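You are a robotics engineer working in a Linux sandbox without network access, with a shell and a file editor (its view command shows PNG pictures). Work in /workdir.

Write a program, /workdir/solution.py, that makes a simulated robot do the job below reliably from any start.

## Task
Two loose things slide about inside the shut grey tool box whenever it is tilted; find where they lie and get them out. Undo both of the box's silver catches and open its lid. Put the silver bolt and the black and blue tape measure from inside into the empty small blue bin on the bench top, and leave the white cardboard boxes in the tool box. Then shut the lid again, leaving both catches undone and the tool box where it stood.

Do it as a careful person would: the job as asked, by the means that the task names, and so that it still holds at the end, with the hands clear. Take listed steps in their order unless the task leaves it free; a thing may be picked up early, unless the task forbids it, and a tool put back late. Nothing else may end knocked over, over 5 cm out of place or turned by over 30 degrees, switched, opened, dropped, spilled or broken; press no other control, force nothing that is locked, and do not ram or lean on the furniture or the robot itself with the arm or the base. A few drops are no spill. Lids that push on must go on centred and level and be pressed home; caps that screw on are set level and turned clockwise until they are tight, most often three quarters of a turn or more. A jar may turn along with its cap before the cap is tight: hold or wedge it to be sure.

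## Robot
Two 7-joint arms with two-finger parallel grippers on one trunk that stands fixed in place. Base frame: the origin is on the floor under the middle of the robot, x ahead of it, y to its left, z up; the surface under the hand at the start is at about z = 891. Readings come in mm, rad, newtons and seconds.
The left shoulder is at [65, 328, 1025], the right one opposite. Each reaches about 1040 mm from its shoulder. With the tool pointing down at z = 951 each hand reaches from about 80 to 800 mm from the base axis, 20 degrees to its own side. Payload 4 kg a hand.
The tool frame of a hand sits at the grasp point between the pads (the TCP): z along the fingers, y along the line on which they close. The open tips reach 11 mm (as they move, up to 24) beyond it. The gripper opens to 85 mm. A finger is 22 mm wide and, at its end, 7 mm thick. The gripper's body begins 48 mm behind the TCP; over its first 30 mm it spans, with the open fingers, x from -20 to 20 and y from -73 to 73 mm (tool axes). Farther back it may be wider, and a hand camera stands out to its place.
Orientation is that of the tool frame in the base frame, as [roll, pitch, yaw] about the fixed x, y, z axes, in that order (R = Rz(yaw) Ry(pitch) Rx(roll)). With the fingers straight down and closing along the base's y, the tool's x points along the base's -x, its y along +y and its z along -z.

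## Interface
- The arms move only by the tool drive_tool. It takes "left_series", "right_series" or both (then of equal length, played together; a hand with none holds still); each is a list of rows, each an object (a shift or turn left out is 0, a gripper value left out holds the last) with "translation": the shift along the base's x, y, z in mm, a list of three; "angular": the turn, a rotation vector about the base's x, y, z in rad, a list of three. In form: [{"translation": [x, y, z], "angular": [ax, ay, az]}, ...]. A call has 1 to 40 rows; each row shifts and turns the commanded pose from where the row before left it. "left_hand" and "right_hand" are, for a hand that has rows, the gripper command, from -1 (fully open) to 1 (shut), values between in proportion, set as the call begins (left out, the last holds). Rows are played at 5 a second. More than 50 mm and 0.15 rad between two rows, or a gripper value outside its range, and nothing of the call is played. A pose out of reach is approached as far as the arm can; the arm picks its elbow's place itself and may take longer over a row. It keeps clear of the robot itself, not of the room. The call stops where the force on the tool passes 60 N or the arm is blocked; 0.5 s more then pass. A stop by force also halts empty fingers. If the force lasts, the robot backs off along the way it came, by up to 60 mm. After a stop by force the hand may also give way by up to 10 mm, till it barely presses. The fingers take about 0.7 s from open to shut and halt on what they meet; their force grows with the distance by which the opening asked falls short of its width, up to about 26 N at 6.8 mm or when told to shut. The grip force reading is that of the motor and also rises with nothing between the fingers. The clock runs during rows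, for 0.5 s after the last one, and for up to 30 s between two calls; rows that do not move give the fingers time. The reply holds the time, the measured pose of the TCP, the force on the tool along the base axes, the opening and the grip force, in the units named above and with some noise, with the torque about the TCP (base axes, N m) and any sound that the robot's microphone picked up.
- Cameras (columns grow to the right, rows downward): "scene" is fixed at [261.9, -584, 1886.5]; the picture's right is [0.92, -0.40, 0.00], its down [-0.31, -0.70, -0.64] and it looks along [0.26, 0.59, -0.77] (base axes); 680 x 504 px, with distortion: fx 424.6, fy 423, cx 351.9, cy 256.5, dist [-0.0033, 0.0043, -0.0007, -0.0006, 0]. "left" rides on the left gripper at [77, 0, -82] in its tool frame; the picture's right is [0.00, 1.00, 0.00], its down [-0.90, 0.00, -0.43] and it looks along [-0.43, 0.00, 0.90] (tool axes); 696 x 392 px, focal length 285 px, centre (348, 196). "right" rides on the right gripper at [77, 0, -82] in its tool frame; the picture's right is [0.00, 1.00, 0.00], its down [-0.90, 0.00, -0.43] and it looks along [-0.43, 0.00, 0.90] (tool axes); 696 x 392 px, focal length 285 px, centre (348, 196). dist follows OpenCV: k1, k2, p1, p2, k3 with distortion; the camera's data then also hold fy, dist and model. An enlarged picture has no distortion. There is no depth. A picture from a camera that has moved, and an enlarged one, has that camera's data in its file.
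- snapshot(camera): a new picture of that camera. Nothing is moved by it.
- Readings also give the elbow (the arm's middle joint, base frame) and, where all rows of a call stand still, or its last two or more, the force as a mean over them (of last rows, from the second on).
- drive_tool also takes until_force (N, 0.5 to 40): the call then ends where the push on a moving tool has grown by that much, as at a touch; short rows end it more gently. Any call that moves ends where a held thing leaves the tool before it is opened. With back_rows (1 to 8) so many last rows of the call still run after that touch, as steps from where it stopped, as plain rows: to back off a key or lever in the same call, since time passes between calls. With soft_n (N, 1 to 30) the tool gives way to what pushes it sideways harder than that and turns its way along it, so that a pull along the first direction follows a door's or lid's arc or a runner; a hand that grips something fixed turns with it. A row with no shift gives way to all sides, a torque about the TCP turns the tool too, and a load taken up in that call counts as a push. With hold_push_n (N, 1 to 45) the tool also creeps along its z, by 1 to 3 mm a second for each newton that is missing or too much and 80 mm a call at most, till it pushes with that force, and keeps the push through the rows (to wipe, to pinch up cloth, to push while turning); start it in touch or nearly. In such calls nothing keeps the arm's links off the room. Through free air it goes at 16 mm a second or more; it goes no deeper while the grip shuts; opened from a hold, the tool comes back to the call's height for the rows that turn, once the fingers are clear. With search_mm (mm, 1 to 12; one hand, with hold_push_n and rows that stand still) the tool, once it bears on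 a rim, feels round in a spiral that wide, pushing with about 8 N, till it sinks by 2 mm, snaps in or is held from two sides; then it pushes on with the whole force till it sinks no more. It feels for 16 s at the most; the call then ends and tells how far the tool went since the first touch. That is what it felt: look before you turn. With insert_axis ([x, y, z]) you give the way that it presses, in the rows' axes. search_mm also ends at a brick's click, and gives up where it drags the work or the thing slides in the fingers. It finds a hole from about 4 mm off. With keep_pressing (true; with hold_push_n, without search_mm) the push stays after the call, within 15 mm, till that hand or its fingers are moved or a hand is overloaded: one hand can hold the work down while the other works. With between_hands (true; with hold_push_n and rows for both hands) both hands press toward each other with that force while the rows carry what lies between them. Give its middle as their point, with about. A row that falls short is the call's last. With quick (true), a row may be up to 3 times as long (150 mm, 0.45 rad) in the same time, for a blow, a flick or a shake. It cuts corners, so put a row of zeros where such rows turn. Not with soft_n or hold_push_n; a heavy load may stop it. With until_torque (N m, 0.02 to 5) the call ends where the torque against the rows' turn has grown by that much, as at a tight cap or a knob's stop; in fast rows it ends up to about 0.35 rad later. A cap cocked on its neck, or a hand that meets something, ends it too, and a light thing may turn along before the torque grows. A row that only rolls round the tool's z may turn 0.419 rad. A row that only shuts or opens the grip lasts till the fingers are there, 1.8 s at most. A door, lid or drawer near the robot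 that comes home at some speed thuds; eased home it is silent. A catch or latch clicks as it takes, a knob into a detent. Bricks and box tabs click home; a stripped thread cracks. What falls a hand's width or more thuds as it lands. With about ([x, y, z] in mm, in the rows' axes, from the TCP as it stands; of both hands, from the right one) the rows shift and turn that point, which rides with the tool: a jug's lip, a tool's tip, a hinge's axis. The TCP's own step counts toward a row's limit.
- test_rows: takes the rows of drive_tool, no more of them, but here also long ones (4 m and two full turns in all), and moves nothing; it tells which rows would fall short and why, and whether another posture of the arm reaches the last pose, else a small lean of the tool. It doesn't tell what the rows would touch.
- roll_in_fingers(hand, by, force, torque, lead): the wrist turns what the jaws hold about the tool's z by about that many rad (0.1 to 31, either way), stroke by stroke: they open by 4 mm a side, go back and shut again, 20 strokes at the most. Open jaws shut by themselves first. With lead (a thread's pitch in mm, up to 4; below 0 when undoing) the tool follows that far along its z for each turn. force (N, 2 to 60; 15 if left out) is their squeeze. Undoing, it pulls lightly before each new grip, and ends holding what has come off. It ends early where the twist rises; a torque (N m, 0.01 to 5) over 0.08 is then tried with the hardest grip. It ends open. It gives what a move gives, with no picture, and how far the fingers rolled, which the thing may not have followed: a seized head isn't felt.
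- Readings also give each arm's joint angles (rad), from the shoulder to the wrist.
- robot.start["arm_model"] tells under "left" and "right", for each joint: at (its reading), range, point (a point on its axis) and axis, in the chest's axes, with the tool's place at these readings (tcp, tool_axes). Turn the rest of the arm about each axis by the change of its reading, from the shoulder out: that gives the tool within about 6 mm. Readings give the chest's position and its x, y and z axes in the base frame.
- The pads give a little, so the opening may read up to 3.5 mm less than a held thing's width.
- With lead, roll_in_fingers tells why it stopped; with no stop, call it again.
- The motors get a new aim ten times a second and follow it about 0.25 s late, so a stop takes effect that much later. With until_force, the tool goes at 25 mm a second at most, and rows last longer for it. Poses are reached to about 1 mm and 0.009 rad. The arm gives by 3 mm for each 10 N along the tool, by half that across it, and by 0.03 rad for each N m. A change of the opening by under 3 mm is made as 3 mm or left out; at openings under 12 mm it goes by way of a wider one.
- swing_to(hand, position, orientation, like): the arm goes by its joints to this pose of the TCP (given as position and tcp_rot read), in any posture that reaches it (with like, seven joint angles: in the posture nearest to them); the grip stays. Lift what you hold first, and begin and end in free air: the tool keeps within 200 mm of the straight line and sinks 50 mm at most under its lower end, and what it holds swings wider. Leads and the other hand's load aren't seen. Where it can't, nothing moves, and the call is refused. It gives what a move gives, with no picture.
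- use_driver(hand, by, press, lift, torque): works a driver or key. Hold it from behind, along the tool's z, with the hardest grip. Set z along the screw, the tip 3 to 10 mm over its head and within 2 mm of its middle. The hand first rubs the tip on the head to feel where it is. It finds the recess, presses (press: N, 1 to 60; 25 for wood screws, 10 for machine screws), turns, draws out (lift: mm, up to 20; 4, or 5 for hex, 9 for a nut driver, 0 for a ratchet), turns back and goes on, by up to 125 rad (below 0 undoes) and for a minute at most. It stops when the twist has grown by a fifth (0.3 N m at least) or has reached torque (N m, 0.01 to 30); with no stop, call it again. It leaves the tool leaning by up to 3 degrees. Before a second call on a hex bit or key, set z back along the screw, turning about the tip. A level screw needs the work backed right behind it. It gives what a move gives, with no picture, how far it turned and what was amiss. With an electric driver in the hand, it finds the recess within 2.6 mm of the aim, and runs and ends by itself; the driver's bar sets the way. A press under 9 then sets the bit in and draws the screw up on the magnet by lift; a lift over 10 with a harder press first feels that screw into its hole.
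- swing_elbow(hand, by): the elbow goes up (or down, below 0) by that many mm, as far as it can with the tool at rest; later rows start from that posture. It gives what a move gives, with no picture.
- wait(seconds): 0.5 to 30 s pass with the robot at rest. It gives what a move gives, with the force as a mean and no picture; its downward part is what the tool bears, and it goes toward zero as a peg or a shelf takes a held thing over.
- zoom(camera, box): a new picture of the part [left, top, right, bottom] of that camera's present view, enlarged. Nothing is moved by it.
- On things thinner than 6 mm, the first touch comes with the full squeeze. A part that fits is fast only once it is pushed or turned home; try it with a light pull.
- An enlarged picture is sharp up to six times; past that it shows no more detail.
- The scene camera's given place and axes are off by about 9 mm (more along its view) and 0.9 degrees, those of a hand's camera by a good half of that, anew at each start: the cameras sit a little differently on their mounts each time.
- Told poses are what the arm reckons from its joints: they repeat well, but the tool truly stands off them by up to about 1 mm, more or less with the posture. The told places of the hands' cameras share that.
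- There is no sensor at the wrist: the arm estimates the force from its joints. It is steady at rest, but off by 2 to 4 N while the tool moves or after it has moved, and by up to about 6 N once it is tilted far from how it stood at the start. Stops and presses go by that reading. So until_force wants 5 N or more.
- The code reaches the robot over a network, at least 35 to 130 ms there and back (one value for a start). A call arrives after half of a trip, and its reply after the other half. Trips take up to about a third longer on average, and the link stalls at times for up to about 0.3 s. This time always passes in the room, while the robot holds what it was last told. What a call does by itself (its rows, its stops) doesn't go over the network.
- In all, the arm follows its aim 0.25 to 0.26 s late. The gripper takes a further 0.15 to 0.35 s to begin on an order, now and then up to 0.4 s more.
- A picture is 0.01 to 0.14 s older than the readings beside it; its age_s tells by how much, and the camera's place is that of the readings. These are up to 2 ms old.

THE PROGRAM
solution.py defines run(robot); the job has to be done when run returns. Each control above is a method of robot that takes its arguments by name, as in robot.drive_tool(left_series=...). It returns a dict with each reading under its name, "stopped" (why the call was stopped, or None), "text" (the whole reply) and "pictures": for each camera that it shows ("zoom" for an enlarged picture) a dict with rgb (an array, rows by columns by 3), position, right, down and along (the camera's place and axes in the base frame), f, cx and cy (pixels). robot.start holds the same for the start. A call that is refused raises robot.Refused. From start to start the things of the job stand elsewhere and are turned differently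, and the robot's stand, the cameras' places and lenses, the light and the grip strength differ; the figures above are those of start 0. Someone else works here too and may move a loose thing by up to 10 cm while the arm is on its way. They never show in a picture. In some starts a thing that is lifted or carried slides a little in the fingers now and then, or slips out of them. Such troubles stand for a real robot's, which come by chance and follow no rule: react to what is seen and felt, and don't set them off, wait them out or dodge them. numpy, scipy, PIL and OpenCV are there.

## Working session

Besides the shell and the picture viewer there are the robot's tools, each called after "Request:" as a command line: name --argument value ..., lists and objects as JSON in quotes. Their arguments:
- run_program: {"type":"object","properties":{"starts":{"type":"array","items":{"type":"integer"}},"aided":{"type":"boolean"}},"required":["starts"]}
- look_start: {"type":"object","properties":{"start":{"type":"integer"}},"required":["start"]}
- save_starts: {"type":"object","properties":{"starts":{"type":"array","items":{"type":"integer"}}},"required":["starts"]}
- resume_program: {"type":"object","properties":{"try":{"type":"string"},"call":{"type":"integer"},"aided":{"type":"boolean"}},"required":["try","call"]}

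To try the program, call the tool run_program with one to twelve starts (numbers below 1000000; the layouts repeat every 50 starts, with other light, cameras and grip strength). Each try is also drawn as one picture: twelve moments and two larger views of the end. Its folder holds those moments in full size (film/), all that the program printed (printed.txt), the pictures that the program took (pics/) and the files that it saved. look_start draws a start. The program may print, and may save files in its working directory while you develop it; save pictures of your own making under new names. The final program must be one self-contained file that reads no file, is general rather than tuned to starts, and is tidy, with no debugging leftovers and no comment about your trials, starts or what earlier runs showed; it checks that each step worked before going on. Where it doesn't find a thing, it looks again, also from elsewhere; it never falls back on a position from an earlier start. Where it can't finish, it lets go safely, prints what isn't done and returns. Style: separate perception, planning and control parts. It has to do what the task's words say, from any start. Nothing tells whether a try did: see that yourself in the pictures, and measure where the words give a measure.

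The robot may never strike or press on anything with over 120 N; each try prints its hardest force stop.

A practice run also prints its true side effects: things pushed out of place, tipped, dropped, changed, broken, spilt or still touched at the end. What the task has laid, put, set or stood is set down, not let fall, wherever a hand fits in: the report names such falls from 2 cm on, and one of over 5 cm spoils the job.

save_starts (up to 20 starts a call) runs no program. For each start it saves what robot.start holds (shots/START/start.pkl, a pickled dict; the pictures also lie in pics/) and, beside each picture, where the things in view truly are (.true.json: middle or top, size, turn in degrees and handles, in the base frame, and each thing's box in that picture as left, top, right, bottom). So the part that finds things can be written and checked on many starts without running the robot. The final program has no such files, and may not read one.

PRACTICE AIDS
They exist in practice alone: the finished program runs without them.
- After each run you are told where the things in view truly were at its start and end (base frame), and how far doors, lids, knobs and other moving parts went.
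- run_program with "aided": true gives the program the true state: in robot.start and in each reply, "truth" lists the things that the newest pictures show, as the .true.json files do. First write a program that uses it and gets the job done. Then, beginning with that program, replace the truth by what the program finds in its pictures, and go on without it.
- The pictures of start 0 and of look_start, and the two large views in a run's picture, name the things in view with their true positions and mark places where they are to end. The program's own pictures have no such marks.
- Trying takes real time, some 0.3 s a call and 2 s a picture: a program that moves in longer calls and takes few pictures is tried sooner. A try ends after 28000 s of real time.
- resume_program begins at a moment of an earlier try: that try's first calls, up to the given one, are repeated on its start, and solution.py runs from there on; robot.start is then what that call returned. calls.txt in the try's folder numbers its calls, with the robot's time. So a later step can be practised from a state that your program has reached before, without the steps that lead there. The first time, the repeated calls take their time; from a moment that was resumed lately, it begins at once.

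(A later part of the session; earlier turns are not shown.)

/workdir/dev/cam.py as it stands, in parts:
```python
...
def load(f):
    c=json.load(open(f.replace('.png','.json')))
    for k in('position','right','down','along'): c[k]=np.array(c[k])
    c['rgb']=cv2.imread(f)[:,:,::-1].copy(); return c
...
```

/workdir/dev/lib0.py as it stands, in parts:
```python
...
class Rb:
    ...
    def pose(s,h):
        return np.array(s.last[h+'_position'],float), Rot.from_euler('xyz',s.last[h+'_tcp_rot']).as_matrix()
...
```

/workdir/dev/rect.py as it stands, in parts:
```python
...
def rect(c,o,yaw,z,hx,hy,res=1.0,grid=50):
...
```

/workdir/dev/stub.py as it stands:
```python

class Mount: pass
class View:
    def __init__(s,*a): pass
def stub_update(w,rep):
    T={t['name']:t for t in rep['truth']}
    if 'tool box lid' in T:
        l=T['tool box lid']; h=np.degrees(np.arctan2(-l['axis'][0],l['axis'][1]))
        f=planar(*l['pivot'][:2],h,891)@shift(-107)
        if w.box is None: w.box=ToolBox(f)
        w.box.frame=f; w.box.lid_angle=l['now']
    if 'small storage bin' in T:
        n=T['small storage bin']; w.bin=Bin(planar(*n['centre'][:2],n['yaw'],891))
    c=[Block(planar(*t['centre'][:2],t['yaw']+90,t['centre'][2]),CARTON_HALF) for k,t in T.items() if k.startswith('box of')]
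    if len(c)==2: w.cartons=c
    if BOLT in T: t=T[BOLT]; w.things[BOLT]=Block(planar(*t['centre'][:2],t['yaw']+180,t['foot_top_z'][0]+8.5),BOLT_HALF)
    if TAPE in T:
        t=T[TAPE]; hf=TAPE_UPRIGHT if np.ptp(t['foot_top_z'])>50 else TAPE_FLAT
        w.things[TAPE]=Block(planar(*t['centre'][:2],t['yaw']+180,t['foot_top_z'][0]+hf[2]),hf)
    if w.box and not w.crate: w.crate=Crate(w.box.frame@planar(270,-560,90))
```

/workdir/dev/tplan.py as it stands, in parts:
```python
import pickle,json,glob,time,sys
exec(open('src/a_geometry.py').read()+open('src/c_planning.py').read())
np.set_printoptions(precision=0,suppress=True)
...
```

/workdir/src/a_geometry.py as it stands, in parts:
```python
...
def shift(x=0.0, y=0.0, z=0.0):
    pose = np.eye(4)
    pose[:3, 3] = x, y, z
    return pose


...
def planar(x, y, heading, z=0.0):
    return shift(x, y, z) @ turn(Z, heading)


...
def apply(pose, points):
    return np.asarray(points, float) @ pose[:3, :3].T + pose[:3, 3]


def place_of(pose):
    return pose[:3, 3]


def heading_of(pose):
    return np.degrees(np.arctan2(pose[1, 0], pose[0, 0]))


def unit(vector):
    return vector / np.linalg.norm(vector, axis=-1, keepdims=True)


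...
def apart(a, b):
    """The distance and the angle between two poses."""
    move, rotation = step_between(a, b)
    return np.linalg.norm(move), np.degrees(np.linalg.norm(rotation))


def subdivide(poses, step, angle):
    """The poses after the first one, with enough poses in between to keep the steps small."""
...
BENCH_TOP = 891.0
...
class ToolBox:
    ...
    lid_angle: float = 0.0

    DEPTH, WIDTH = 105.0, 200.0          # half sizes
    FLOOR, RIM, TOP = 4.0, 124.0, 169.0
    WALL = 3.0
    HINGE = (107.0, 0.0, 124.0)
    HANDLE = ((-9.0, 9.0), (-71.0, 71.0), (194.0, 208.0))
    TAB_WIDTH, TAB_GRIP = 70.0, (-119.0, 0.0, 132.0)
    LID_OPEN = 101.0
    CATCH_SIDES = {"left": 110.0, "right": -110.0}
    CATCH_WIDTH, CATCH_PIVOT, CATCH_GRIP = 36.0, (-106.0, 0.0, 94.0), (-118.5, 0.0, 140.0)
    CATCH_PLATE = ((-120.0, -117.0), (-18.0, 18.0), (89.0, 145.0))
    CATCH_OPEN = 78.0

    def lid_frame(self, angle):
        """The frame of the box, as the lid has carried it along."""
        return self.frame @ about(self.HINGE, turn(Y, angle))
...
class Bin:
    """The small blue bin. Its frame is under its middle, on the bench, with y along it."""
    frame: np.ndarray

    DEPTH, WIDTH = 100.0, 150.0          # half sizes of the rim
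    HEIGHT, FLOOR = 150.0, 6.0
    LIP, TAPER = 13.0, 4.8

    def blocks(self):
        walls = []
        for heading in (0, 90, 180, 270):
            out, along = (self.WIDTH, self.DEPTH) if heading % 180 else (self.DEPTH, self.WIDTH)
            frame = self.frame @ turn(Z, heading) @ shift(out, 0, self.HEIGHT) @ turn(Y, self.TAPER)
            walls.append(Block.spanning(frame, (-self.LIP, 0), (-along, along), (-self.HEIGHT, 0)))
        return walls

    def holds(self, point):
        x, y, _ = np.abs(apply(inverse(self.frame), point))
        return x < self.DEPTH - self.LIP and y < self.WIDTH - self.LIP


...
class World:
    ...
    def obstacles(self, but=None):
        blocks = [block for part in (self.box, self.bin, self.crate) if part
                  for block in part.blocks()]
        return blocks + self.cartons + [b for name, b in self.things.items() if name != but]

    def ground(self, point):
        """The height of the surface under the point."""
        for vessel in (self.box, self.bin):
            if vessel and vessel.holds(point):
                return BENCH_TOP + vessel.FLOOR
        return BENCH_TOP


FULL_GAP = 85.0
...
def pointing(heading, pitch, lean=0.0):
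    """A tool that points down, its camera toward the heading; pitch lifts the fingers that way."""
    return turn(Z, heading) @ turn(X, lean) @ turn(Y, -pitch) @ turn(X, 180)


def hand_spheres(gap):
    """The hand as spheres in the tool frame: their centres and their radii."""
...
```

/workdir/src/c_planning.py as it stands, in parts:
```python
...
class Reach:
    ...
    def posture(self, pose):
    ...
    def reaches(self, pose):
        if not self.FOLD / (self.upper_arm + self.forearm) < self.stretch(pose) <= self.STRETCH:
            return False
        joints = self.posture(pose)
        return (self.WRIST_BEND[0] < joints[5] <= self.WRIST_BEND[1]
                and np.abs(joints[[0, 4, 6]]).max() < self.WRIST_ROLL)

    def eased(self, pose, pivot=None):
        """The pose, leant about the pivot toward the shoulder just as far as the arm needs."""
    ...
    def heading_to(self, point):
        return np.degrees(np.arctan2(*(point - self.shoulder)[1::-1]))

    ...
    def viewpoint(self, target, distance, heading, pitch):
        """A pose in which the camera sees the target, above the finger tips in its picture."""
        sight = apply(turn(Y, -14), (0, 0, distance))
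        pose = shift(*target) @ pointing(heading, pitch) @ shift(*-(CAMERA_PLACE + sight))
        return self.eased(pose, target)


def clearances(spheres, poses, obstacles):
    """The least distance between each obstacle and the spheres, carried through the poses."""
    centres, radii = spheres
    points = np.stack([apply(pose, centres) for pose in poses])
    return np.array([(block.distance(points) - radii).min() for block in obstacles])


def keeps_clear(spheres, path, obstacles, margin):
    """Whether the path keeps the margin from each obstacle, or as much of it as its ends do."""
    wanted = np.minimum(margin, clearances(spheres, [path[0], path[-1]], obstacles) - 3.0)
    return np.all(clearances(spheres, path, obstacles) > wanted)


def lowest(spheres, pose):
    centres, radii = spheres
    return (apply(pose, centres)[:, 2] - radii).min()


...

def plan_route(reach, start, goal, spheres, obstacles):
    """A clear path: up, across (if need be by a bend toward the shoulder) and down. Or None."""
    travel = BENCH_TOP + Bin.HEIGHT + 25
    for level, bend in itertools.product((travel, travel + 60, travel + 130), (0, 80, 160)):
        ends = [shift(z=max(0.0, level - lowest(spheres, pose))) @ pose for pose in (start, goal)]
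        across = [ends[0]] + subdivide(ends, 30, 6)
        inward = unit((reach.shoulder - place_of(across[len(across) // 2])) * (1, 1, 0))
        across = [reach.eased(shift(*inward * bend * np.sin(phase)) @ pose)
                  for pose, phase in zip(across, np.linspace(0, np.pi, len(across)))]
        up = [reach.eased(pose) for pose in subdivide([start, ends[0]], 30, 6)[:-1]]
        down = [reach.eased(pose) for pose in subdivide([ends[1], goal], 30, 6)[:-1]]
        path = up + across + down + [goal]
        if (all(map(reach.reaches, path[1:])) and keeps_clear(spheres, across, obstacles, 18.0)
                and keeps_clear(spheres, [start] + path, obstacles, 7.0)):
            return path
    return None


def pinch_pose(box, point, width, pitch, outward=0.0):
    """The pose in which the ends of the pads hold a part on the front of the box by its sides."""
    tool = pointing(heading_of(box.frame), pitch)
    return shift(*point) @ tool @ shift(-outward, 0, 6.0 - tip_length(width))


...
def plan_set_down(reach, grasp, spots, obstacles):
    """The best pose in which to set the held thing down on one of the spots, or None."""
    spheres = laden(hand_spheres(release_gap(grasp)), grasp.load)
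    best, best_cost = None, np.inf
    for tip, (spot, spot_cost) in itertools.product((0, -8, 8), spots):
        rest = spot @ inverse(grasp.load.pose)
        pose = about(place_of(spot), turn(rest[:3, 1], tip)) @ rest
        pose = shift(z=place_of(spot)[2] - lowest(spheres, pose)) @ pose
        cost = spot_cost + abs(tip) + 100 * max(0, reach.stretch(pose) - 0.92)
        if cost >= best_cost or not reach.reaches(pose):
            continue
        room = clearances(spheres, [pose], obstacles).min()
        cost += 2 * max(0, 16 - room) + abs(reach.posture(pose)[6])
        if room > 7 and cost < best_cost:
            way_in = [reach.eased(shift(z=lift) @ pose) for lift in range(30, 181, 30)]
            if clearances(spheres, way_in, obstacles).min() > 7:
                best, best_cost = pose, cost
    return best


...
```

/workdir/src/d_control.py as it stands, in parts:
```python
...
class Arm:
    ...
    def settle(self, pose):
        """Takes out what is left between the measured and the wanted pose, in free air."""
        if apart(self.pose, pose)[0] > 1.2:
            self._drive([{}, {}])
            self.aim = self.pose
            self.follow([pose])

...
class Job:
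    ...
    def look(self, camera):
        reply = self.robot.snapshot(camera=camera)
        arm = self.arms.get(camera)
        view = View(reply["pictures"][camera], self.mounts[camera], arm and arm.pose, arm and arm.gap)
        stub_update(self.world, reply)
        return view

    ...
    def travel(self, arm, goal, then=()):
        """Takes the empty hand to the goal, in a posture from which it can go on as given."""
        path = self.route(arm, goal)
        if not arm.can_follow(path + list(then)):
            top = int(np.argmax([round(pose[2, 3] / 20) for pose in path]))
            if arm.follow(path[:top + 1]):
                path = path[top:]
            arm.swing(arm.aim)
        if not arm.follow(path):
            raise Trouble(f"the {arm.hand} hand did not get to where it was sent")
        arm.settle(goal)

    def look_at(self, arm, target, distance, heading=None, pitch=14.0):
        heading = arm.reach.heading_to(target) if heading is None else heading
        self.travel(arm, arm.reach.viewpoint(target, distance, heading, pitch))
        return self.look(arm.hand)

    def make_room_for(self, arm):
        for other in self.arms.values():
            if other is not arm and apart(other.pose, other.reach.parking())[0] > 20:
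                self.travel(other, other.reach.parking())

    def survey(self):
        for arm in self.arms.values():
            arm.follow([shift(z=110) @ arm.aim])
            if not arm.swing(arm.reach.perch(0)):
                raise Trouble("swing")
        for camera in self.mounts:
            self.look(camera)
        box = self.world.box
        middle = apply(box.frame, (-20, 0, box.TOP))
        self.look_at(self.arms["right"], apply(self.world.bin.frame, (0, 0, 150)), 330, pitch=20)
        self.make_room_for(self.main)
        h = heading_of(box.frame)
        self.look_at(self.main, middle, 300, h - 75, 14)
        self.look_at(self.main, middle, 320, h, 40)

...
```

Request:
run_program --starts '[0,20,27]' --aided true

```text
start 0: the program ran to its end; ended at 215 s after 138 calls; force stops 0; side effects: none; picture: runs/010_start0/film.png
truly, at the start (base frame, mm): left tool box catch middle [534.0, 260.0, 1009.0], turned to 0.0 degrees (shut 0.0, open 80.0); right tool box catch middle [534.0, 40.0, 1009.0], turned to 0.0 degrees (shut 0.0, open 80.0); tool box lid middle [648.0, 150.0, 1057.0], turned to -0.0 degrees (shut 0.0, open 105.0); small storage bin middle [479.0, -338.0, 966.0], turned 177.0 degrees; tool box middle [653.0, 150.0, 954.0], turned -90.0 degrees
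truly, at the end (base frame, mm): left tool box catch middle [518.0, 263.0, 979.0], turned to 80.0 degrees (shut 0.0, open 80.0); right tool box catch middle [517.0, 43.0, 979.0], turned to 80.0 degrees (shut 0.0, open 80.0); tool box lid middle [646.0, 152.0, 1057.0], turned to -0.0 degrees (shut 0.0, open 105.0); bolt middle [477.0, -369.0, 904.0], turned -94.0 degrees; small storage bin middle [479.0, -338.0, 966.0], turned 177.0 degrees; tape measure middle [482.0, -278.0, 928.0], turned -93.0 degrees; tool box middle [652.0, 152.0, 954.0], turned -90.0 degrees
truly, parts that move: left tool box catch turns from 0 (shut) to 80 (open) degrees: 0 at the start, 0 to 80 on the way, 80 at the end; right tool box catch turns from 0 (shut) to 80 (open) degrees: 0 at the start, 0 to 80 on the way, 80 at the end; tool box lid turns from 0 (shut) to 105 (open) degrees: -0 at the start, -0 to 105 on the way, -0 at the end

start 20: the program crashed; ended at 282 s after 179 calls; force stops 0; side effects: none; picture: runs/010_start20/film.png
truly, at the start (base frame, mm): left tool box catch middle [477.0, 208.0, 1009.0], turned to 0.0 degrees (shut 0.0, open 80.0); right tool box catch middle [632.0, 52.0, 1009.0], turned to 0.0 degrees (shut 0.0, open 80.0); tool box lid middle [635.0, 210.0, 1057.0], turned to -0.0 degrees (shut 0.0, open 105.0); small storage bin middle [789.0, -242.0, 966.0], turned -128.0 degrees; tool box middle [639.0, 215.0, 954.0], turned -45.0 degrees
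truly, at the end (base frame, mm): left tool box catch middle [466.0, 197.0, 979.0], turned to 80.0 degrees (shut 0.0, open 80.0); right tool box catch middle [622.0, 42.0, 979.0], turned to 80.0 degrees (shut 0.0, open 80.0); tool box lid middle [761.0, 336.0, 1110.0], turned to 105.0 degrees (shut 0.0, open 105.0); bolt middle [766.0, -220.0, 902.0], turned -39.0 degrees; small storage bin middle [789.0, -242.0, 966.0], turned -128.0 degrees; tape measure middle [604.0, -59.0, 924.0], turned -135.0 degrees; box of short screws middle [737.0, 119.0, 921.0], turned -45.0 degrees; tool box middle [639.0, 214.0, 954.0], turned -45.0 degrees; box of long screws middle [540.0, 308.0, 921.0], turned -45.0 degrees
truly, parts that move: left tool box catch turns from 0 (shut) to 80 (open) degrees: 0 at the start, 0 to 80 on the way, 80 at the end; right tool box catch turns from 0 (shut) to 80 (open) degrees: 0 at the start, 0 to 80 on the way, 80 at the end; tool box lid turns from 0 (shut) to 105 (open) degrees: -0 at the start, -0 to 105 on the way, 105 at the end
Traceback (most recent call last):
  File "solution.py", line 842, in run
    try: _run(spy)
         ~~~~^^^^^
  File "solution.py", line 804, in run
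    step()
    ~~~~^^
  File "solution.py", line 664, in <lambda>
    ("put the tape measure into the bin", lambda: self.bring(TAPE)),
                                                  ~~~~~~~~~~^^^^^^
  File "solution.py", line 763, in bring
    self.make_room_for(arm)
    ~~~~~~~~~~~~~~~~~~^^^^^
  File "solution.py", line 701, in make_room_for
    self.travel(other, other.reach.parking())
    ~~~~~~~~~~~^^^^^^^^^^^^^^^^^^^^^^^^^^^^^^
  File "solution.py", line 683, in travel
    path = self.route(arm, goal)
  File "solution.py", line 678, in route
    raise Trouble(f"there is no clear way for the {arm.hand} hand")
<run_path>.Trouble: there is no clear way for the left hand

start 27: the program crashed; ended at 31 s after 16 calls; force stops 0; side effects: none; picture: runs/010_start27/film.png
truly, at the start (base frame, mm): left tool box catch middle [123.0, 632.0, 1009.0], turned to 0.0 degrees (shut 0.0, open 80.0); right tool box catch middle [279.0, 477.0, 1009.0], turned to 0.0 degrees (shut 0.0, open 80.0); tool box lid middle [281.0, 635.0, 1057.0], turned to -0.0 degrees (shut 0.0, open 105.0); small storage bin middle [530.0, 126.0, 966.0], turned 37.0 degrees; tool box middle [285.0, 639.0, 954.0], turned -45.0 degrees
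truly, at the end (base frame, mm): left tool box catch middle [123.0, 632.0, 1009.0], turned to 0.0 degrees (shut 0.0, open 80.0); right tool box catch middle [279.0, 477.0, 1009.0], turned to 0.0 degrees (shut 0.0, open 80.0); tool box lid middle [281.0, 635.0, 1057.0], turned to -0.0 degrees (shut 0.0, open 105.0); small storage bin middle [530.0, 126.0, 966.0], turned 37.0 degrees
truly, parts that move: left tool box catch turns from 0 (shut) to 80 (open) degrees: 0 at the start, 0 to 0 on the way, 0 at the end; right tool box catch turns from 0 (shut) to 80 (open) degrees: 0 at the start, 0 to 0 on the way, 0 at the end; tool box lid turns from 0 (shut) to 105 (open) degrees: -0 at the start, -0 to -0 on the way, -0 at the end
Traceback (most recent call last):
  File "solution.py", line 842, in run
    try: _run(spy)
         ~~~~^^^^^
  File "solution.py", line 804, in run
    step()
    ~~~~^^
  File "solution.py", line 715, in survey
    self.look_at(self.main, middle, 300, h - 75, 14)
    ~~~~~~~~~~~~^^^^^^^^^^^^^^^^^^^^^^^^^^^^^^^^^^^^
  File "solution.py", line 695, in look_at
    self.travel(arm, arm.reach.viewpoint(target, distance, heading, pitch))
    ~~~~~~~~~~~^^^^^^^^^^^^^^^^^^^^^^^^^^^^^^^^^^^^^^^^^^^^^^^^^^^^^^^^^^^^
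  File "solution.py", line 683, in travel
    path = self.route(arm, goal)
  File "solution.py", line 678, in route
    raise Trouble(f"there is no clear way for the {arm.hand} hand")
<run_path>.Trouble: there is no clear way for the left hand
```

```bash
cd /workdir; grep -v "/look {" runs/010_start0/log.txt | sed -n '30,75p' | cut -c1-230 | sed 's/\([0-9]\)\.[0-9]\([],]\)/\1\2/g; s/ q \[[^]]*\]//'; grep -h "short\|REF\|stopped" runs/010_start2*/log.txt | cut -c1-260;  tail -4 runs/010_start20/log.txt
```

```text
43 swing_lid/look_at/travel/follow l t 70.0 [474, 150, 1159] F [-0, -0, -0] gap 85.2 0.0 
46 swing_lid/travel/follow l t 71.8 [496, 150, 1065] F [-1, -0, 0] gap 85.2 0.1 
48 swing_lid/follow l t 74.7 [524, 150, 1031] F [-1, -2, 2] gap 85.2 0.0 
49 swing_lid/set_gap l t 76.3 [523, 149, 1031] F [0, -3, 1] gap 70.0 15.2 
50 swing_lid/follow l t 83.9 [800, 150, 1239] F [-1, -1, -8] gap 70.0 15.4 
51 swing_lid/set_gap l t 85.0 [800, 150, 1242] F [-0, -0, 1] gap 85.2 0.1 
52 swing_lid/follow l t 86.3 [768, 150, 1274] F [-0, -1, 0] gap 85.2 0.1 
55 swing_lid/look_at/travel/follow l t 89.2 [565, 151, 1158] F [0, 0, 0] gap 85.2 0.0 
56 swing_lid/look_at/travel/settle l t 90.1 [565, 151, 1158] F [0, -0, 0] gap 85.2 0.1 
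57 swing_lid/look_at/travel/settle/follow l t 91.1 [565, 150, 1160] F [0, -0, 0] gap 85.2 0.0 
put the bolt into the bin
61 bring/look_at/travel/follow l t 93.2 [595, 151, 1083] F [-1, 0, 0] gap 85.2 0.0 
63 bring/set_gap l t 94.2 [595, 151, 1083] F [-1, 0, 0] gap 85.2 0.0 
65 bring/look_at/travel/follow l t 98.4 [651, 154, 1076] F [-0, -0, -0] gap 85.2 0.0 
66 bring/look_at/travel/settle l t 99.4 [651, 154, 1076] F [-0, -0, -0] gap 85.2 0.0 
67 bring/look_at/travel/settle/follow l t 100.3 [651, 156, 1075] F [-1, 0, 0] gap 85.2 0.1 
69 bring/set_gap l t 101.8 [651, 156, 1075] F [-1, 0, -0] gap 42.0 0.1 
71 bring/travel/follow l t 104.0 [651, 112, 996] F [0, 1, -0] gap 42.0 0.1 
73 bring/follow l t 107.8 [651, 112, 922] F [-0, 0, 0] gap 42.0 0.0 
75 bring/set_gap l t 109.7 [651, 112, 922] F [-0, 0, 1] gap 9.6 26.0 
76 bring/follow l t 115.3 [477, -354, 1091] F [-0, 0, -0] gap 9.6 25.7 
79 bring/follow l t 122.9 [477, -353, 924] F [-0, 0, -1] gap 9.6 26.1 
81 bring/set_gap l t 124.1 [477, -353, 924] F [-0, 0, -1] gap 26.4 0.1 
83 bring/look_at/travel/follow l t 126.9 [461, -285, 1085] F [-1, 0, -0] gap 26.4 0.0 
84 bring/look_at/travel/settle l t 127.8 [461, -285, 1085] F [-1, 0, -0] gap 26.4 0.1 
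85 bring/look_at/travel/settle/follow l t 128.8 [461, -287, 1085] F [-0, 0, -0] gap 26.4 0.1 
put the tape measure into the bin
88 bring/look_at/travel/follow l t 133.3 [596, 151, 1082] F [-0, -0, 1] gap 26.4 0.0 
91 bring/make_room_for/travel/follow l t 139.4 [202, 639, 1344] F [-0, -0, 0] gap 26.4 0.1 
92 bring/make_room_for/travel/settle l t 140.4 [202, 638, 1344] F [-0, -0, 0] gap 26.4 0.0 
93 bring/make_room_for/travel/settle/follow l t 141.3 [204, 638, 1345] F [-1, -0, 0] gap 26.4 0.0 
94 bring/set_gap r t 142.1 [204, -638, 1344] F [-0, -0, -0] gap 85.2 0.0 
96 bring/look_at/travel/follow r t 149.6 [625, 118, 1090] F [0, -0, 1] gap 85.2 0.1 
98 bring/set_gap r t 150.8 [625, 118, 1090] F [0, -0, 2] gap 64.3 0.0 
100 bring/travel/follow r t 153.0 [650, 180, 1011] F [1, -0, 2] gap 64.3 0.1 
102 bring/follow r t 156.8 [650, 180, 936] F [1, -0, 3] gap 64.3 0.0 
104 bring/set_gap r t 158.7 [650, 180, 936] F [1, -0, 3] gap 31.9 25.8 
105 bring/follow r t 164.4 [482, -290, 1103] F [3, 0, 0] gap 31.9 25.4 
108 bring/follow r t 171.9 [482, -290, 936] F [2, -0, 1] gap 31.9 26.2 
110 bring/set_gap r t 173.1 [482, -290, 936] F [2, -1, 3] gap 48.4 0.0 
112 bring/look_at/travel/follow r t 175.9 [480, -333, 1120] F [2, 0, 0] gap 48.4 0.1 
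113 bring/look_at/travel/settle r t 176.9 [480, -333, 1120] F [2, 0, 0] gap 48.4 0.1 
114 bring/look_at/travel/settle/follow r t 177.8 [479, -333, 1120] F [1, 0, 1] gap 48.4 0.1 
shut the lid
117 swing_lid/make_room_for/travel/follow r t 184.3 [203, -637, 1343] F [0, 1, -2] gap 48.4 0.0 
118 swing_lid/make_room_for/travel/settle r t 185.3 [203, -636, 1344] F [0, 1, -2] gap 48.4 0.1 
76 bring/follow l t 118.6 [665.4, 163.8, 1092.8] F [1.7, -0.3, 2.5] gap 0.0 19.9 q [0.2, 0.8, -0.2, 0.5, 0.2, 1.8, 0.6] ['heard: thud', 'stopped in row 8 (left hand): the held thing left the tool; the commanded pose is now the measured one']
95 bring/set_gap l t 141.7 [683.8, 193.8, 921.1] F [2.4, 0.2, 0.6] gap 9.9 24.9 q [0.0, 0.8, -0.3, 1.1, 0.1, 1.2, 0.8] ['stopped in row 1 (left hand): the held thing left the tool; the commanded pose is now the measured one']
96 bring/follow l t 143.7 [679.1, 178.5, 1100.5] F [-1.8, -3.0, 2.0] gap 0.0 20.2 q [0.1, 0.8, -0.3, 0.6, 0.1, 1.7, 0.7] ['heard: thud', 'stopped in row 8 (left hand): the held thing left the tool; the commanded pose is now the measured one']
176 bring/look_at/travel/follow l t 279.7 [608.8, 1.8, 1114.1] F [0.9, 2.0, 0.5] gap 48.3 0.1 q [0.3, 0.8, -0.3, 0.5, 0.0, 1.7, 1.8] 
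177 bring/look_at/travel/settle l t 280.7 [608.8, 1.6, 1113.9] F [0.9, 2.0, 0.5] gap 48.3 0.0 q [0.3, 0.8, -0.3, 0.5, 0.0, 1.7, 1.8] 
178 bring/look_at/travel/settle/follow l t 281.7 [610.2, 1.6, 1115.2] F [1.7, 1.1, 0.0] gap 48.3 0.0 q [0.3, 0.8, -0.3, 0.5, 0.0, 1.7, 1.8] 
179 bring/look_at/look {'camera': 'left'} [('bolt', [766.0, -220.0, 902.0], -39.0, 60), ('small sto', [789.0, -242.0, 966.0], -128.0, 0), ('tape meas', [604.0, -59.0, 924.0], -135.0, 1)]
```

View /workdir/runs/010_start0/film.png

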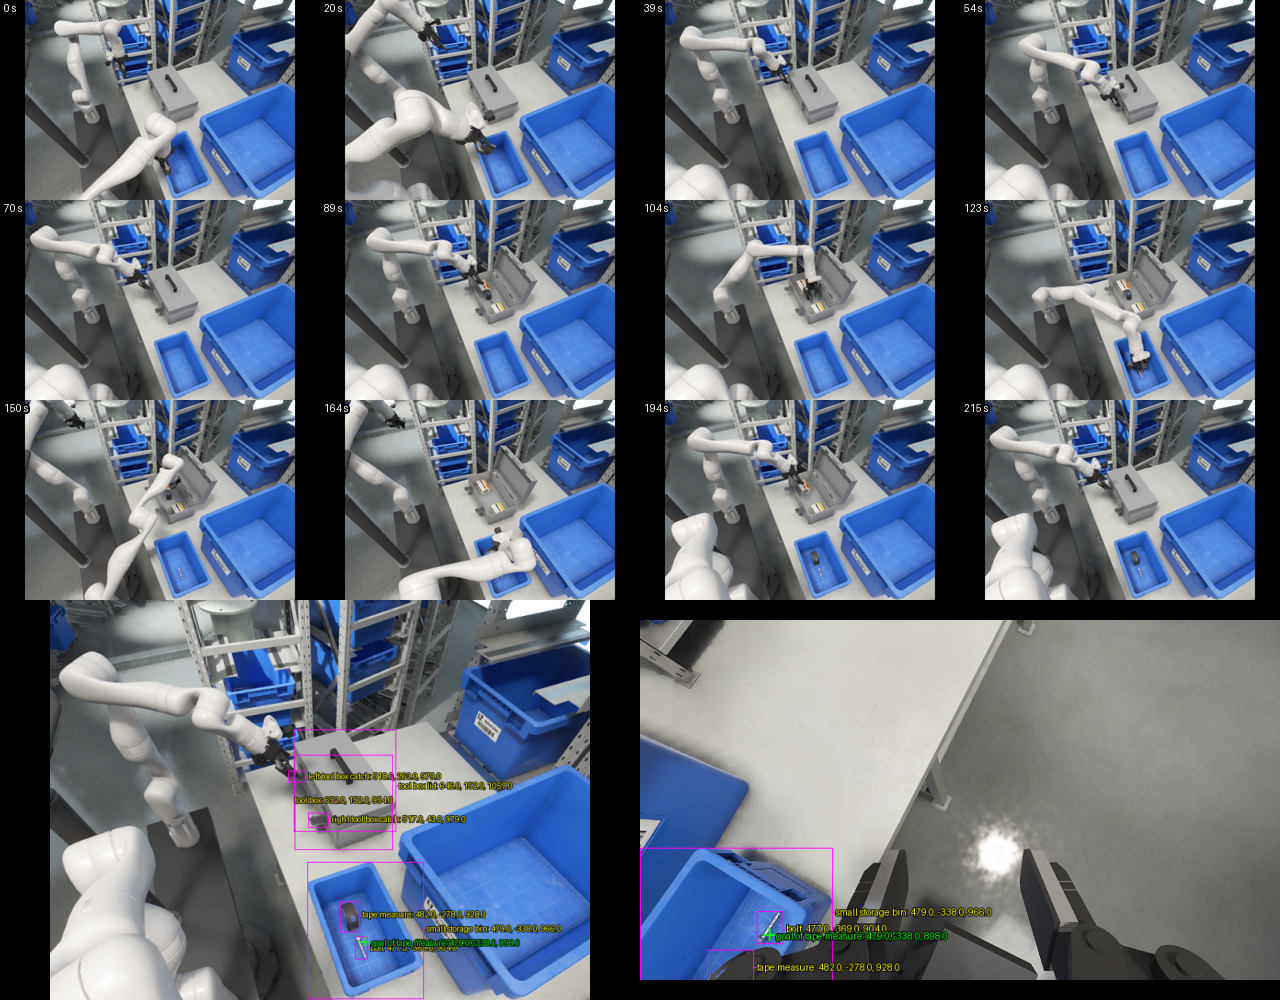

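```bash
cd /workdir; cat > dev/lg.sh <<'E'
#!/bin/bash
# lg.sh run from to
awk -v a=$2 -v b=$3 '$1+0>=a && $1+0<=b' $1/log.txt | grep -v "settle" | sed "s/\([0-9]\)\.[0-9]\([],]\)/\1\2/g; s/ q \[[^]]*\]//; s/{'camera': //; s/; the commanded pose.*//; s/[']//g" | cut -c1-${4:-200}
E
chmod +x dev/lg.sh; dev/lg.sh runs/010_start20 70 122 | grep -v "travel/follow" | sed 's/, (small sto.*//'
cat > dev/rec.py <<'E'
import pickle,sys,numpy as np,cv2
def recs(run): return pickle.load(open(run+'/rec.pkl','rb'))
def sheet(ims,nc,out='m.png',scale=1):
    h=max(i.shape[0] for i in ims); w=max(i.shape[1] for i in ims)
    S=np.zeros((h*((len(ims)+nc-1)//nc),w*nc,3),np.uint8)
    for k,i in enumerate(ims):
        if i.ndim==2: i=np.dstack([i]*3)
        S[h*(k//nc):h*(k//nc)+i.shape[0],w*(k%nc):w*(k%nc)+i.shape[1]]=i
    if scale!=1: S=cv2.resize(S,None,fx=scale,fy=scale,interpolation=cv2.INTER_AREA)
    cv2.imwrite(out,S[:,:,::-1])
def label(im,t):
    im=np.ascontiguousarray(im).copy(); cv2.putText(im,str(t),(3,16),0,.6,(255,0,0),2); return im
if __name__=='__main__':
    ns=list(map(int,sys.argv[4:])); ims=[]
    for name,k,r,where in recs(sys.argv[1])[1:]:
        if (not ns and k['camera']!='scene') or r['n'] in ns: ims.append(label(list(r['pictures'].values())[0]['rgb'],f"{r['n']} {where}"))
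    sheet(ims,int(sys.argv[2]),scale=float(sys.argv[3]))
E
python3 dev/rec.py runs/010_start20 6 0.45
```

```text
72 bring/look left} [(bolt, [672, 177, 904], -45, 0)
73 bring/follow l t 114.5 [669, 179, 920] F [1, -0, 0] gap 42.2 0.1 
74 bring/look left} [(bolt, [672, 177, 904], -45, 0)
75 bring/set_gap l t 116.5 [669, 179, 921] F [1, -0, 0] gap 9.6 25.1 
76 bring/follow l t 118.6 [665, 163, 1092] F [1, -0, 2] gap 0.0 19.9 [heard: thud, stopped in row 8 (left hand): the held thing left the tool
77 bring/look left} [(bolt, [688, 190, 901], -60, 119)
78 bring/look scene} [(bolt, [688, 190, 901], -60, 119)
79 bring/set_gap l t 120.0 [665, 163, 1092] F [1, -0, 2] gap 25.9 0.0 
82 bring/look_at/look left} [(bolt, [688, 190, 901], -60, 119)
83 bring/set_gap l t 126.1 [684, 236, 1088] F [0, -0, 1] gap 85.1 0.1 
88 bring/look_at/look left} [(bolt, [688, 190, 901], -60, 119)
89 bring/set_gap l t 133.5 [660, 236, 1066] F [0, -1, 1] gap 42.2 0.0 
92 bring/look left} [(bolt, [688, 190, 901], -60, 119)
93 bring/follow l t 139.7 [685, 195, 918] F [1, -1, 6] gap 43.2 0.9 
94 bring/look left} [(bolt, [688, 190, 901], -60, 119)
95 bring/set_gap l t 141.7 [683, 193, 921] F [2, 0, 0] gap 9.9 24.9 [stopped in row 1 (left hand): the held thing left the tool
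96 bring/follow l t 143.7 [679, 178, 1100] F [-1, -3, 2] gap 0.0 20.2 [heard: thud, stopped in row 8 (left hand): the held thing left the tool
97 bring/look left} [(bolt, [679, 184, 902], -68, 60)
98 bring/look scene} [(bolt, [679, 184, 902], -68, 60)
99 bring/set_gap l t 145.3 [679, 178, 1100] F [-1, -3, 2] gap 25.9 0.0 
102 bring/look_at/look left} [(bolt, [679, 184, 902], -68, 60)
103 bring/set_gap l t 151.9 [640, 144, 1088] F [0, 0, 0] gap 84.8 0.1 
106 bring/look_at/look left} [(bolt, [679, 184, 902], -68, 60)
107 bring/set_gap l t 158.7 [658, 233, 1068] F [0, -1, 0] gap 41.9 0.0 
112 bring/look left} [(bolt, [679, 184, 902], -68, 60)
113 bring/follow l t 166.8 [676, 190, 918] F [0, 0, 4] gap 42.2 1.0 
114 bring/look left} [(bolt, [679, 184, 902], -68, 60)
115 bring/set_gap l t 168.6 [676, 188, 921] F [-1, -0, 8] gap 9.9 25.0 
116 bring/follow l t 174.6 [600, -64, 1081] F [0, -1, -0] gap 9.6 24.9 
117 bring/look left} [(bolt, [608, -64, 1063], 39, 38)
118 bring/look scene} [(bolt, [608, -64, 1063], 39, 38)
119 bring/follow l t 182.3 [600, -64, 918] F [-0, 0, 4] gap 9.6 24.4 
120 bring/look left} [(bolt, [605, -62, 900], 41, 45)
121 bring/set_gap l t 184.0 [600, -64, 918] F [-0, 0, 0] gap 26.2 0.2 
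```

View /workdir/m.png

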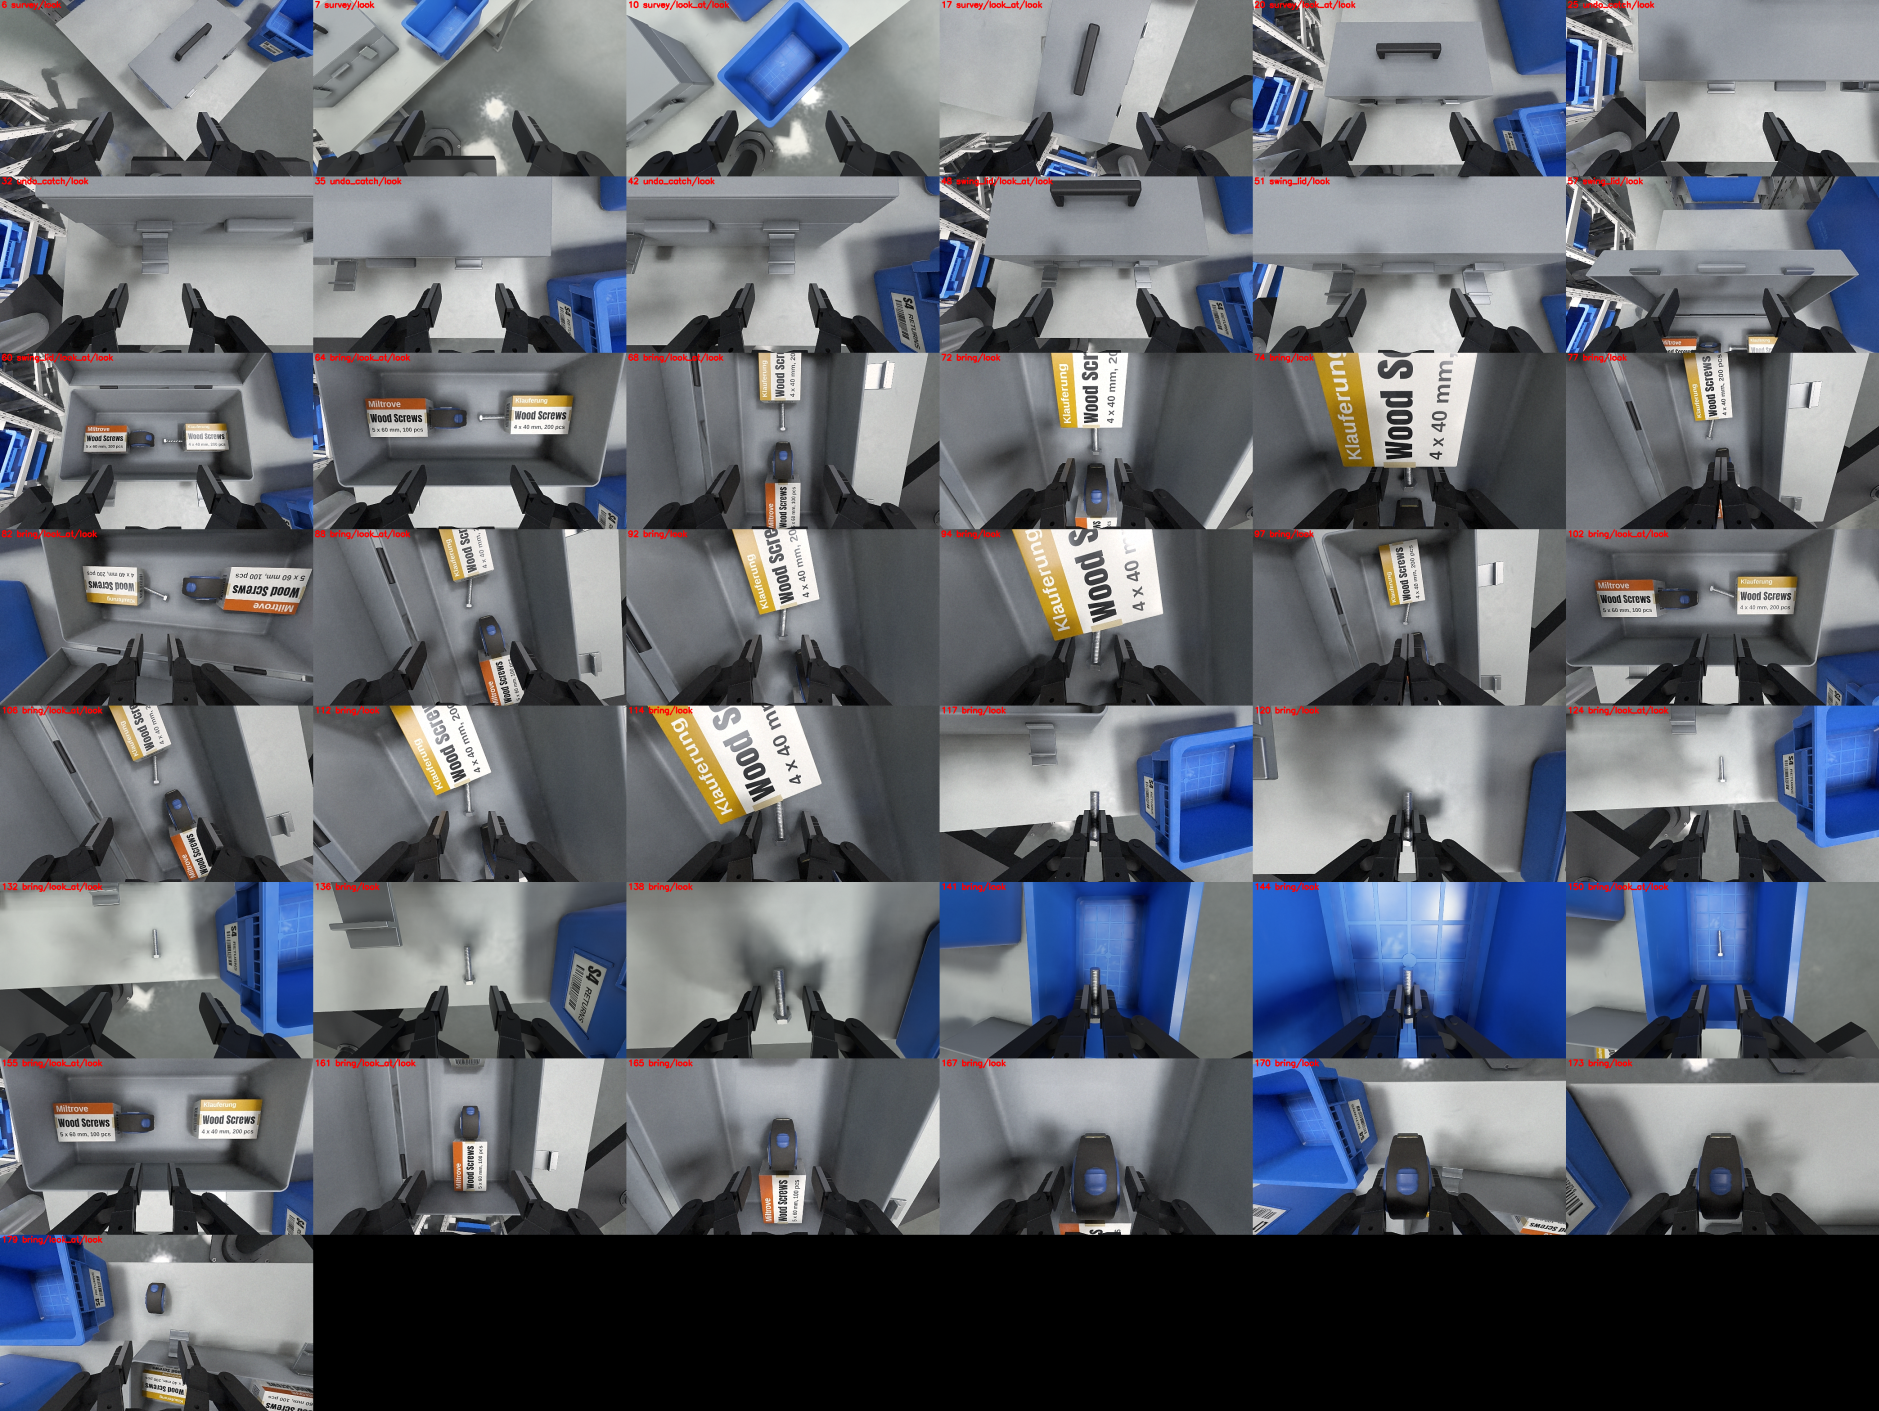

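```bash
cd /workdir; python3 - <<'E'
s=open('src/a_geometry.py').read()
s=s.replace("HEIGHT, FLOOR = 150.0, 6.0","HEIGHT, FLOOR = 150.0, 4.0").replace("LID_OPEN = 101.0","LID_OPEN = 99.0")
open('src/a_geometry.py','w').write(s)
s=open('src/c_planning.py').read()
a=s.index('def plan_route'); b=s.index('def pinch_pose')
s=s[:a]+'''def crossing(reach, start, end, bend):
    """The way between two high poses, bent toward the shoulder, on which the camera of the hand
    passes by the far side, since the wrist cannot turn it through the near side."""
    middle = subdivide([start, end], np.inf, apart(start, end)[1] / 1.9 + 1e-3)[0]
    middle[:3, 3] = (place_of(start) + place_of(end)) / 2
    rolls = [(heading_of(pose) - reach.heading_to(place_of(pose)) + 180) % 360 - 180
             for pose in (start, middle, end)]
    if abs(rolls[1] - (rolls[0] + rolls[2]) / 2) > 90:
        heading = reach.heading_to(place_of(middle)) + (rolls[0] + rolls[2]) / 2
        middle = shift(*place_of(middle)) @ pointing(heading, 15)
    poses = [start] + subdivide([start, middle, end], 30, 6)
    inward = unit((reach.shoulder - place_of(middle)) * (1, 1, 0))
    return [reach.eased(shift(*inward * bend * np.sin(phase)) @ pose)
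            for pose, phase in zip(poses, np.linspace(0, np.pi, len(poses)))]


def plan_route(reach, start, goal, spheres, obstacles):
    """A clear path within reach: straight up, across and straight down. Or None."""
    travel = BENCH_TOP + Bin.HEIGHT + 22
    for lift, bend in itertools.product((0, 60, 130, 210), (0, 80, 160, -80)):
        ends = [shift(z=max(0.0, travel + lift - lowest(spheres, pose))) @ pose
                for pose in (start, goal)]
        up = [reach.eased(pose) for pose in subdivide([start, ends[0]], 30, 6)[:-1]]
        across = crossing(reach, *ends, bend)
        down = [reach.eased(pose) for pose in subdivide([ends[1], goal], 30, 6)[:-1]]
        path = up + across + down + [goal]
        if (all(map(reach.reaches, path[1:])) and keeps_clear(spheres, across, obstacles, 18.0)
                and keeps_clear(spheres, [start] + path, obstacles, 7.0)):
            return path
    return None


def plan_view(reach, target, distance, heading, pitch, obstacles):
    """A free pose within reach that looks at the target much as asked. Or None."""
    spheres = hand_spheres(FULL_GAP)
    roll = (heading - reach.heading_to(target) + 180) % 360 - 180
    for unroll, farther, tilt in itertools.product((0, 0.3, 0.6, 1), (0, 50, 110), (0, -12, 12, -24)):
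        pose = reach.viewpoint(target, distance + farther, heading - unroll * roll, pitch + tilt)
        if (reach.reaches(pose) and abs(reach.posture(pose)[6]) < 2.1
                and clearances(spheres, [pose], obstacles).min() > 20):
            return pose
    return None


'''+s[b:]
s=s.replace("cost += 2 * max(0, 16 - room) + abs(reach.posture(pose)[6])","cost += 2 * max(0, 16 - room) + 2 * reach.posture(pose)[6] ** 2")
open('src/c_planning.py','w').write(s)
s=open('src/d_control.py').read()
s=s.replace("self.travel(arm, arm.reach.viewpoint(target, distance, heading, pitch))","self.travel(arm, plan_view(arm.reach, target, distance, heading, pitch, self.world.obstacles()))")
s=s.replace("        arm.settle(goal)\n","")
s=s.replace('''        self.make_room_for(self.main)
        h = heading''','''        self.look_at(self.arms["right"], apply(self.world.bin.frame, (0, 0, 150)), 280, heading_of(box.frame) + 70)
        self.make_room_for(self.main)
        h = heading''')
s=s.replace('''        step()
''','''        try: step()
        except Trouble as e: print(name, e); return
''')
open('src/d_control.py','w').write(s)
s=open('dev/stub.py').read()
s=s.replace("t['foot_top_z'][0]+8.5","w.ground(t['centre'])+8.5").replace("planar(270,-560,90)","planar(290,-560,90)")
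open('dev/stub.py','w').write(s)
E
python3 dev/tplan.py | grep "False\|NONE\|bench"; cat src/a_geometry.py dev/stub.py src/c_planning.py src/d_control.py dev/shim.py > solution.py
python3 - <<'E'
import sys,glob; sys.path.insert(0,'dev')
from rect import *
ims=[]
for s,o in((1,(650,200)),(2,(550,200)),(3,(550,200)),(17,(550,200))):
    c=load(f'shots/{s}/pics/000_scene.png'); ims.append(rect(c,(o[0]+290,o[1]-560),0,1211,400,300,1.6,100))
cv2.imwrite('m.png',np.hstack(ims))
E
```

```text
1 [True, True] True bolt:l c7 p20>28 y-15 tape:l-bench c3 p0>0 y418 tape:r c2 p0>8 y60 1.0s
16 [True, True] True bolt:l c5 p10>18 y-15 tape:l-bench c3 p0>0 y-438 tape:r c1 p0>8 y60 1.1s
20 [True, True] True bolt:l-bench c1 p0>0 y-377 bolt:r c3 p0>8 y-30 tape:l-bench c1 p0>0 y-377 tape:r c5 p10>18 y45 1.2s
22 [True, True] True bolt:l c7 p20>28 y15 tape:l-bench c3 p0>0 y-410 tape:r c2 p0>8 y-60 1.0s
29 [True, True] True bolt:l-bench c3 p0>0 y-464 bolt:r c2 p0>0 y-45 tape:l-bench c3 p0>0 y-464 tape:r c2 p0>0 y45 1.0s
48 [True, True] True bolt:l c5 p10>18 y15 tape:l-bench c3 p0>0 y385 tape:r c2 p0>8 y-60 1.0s
```

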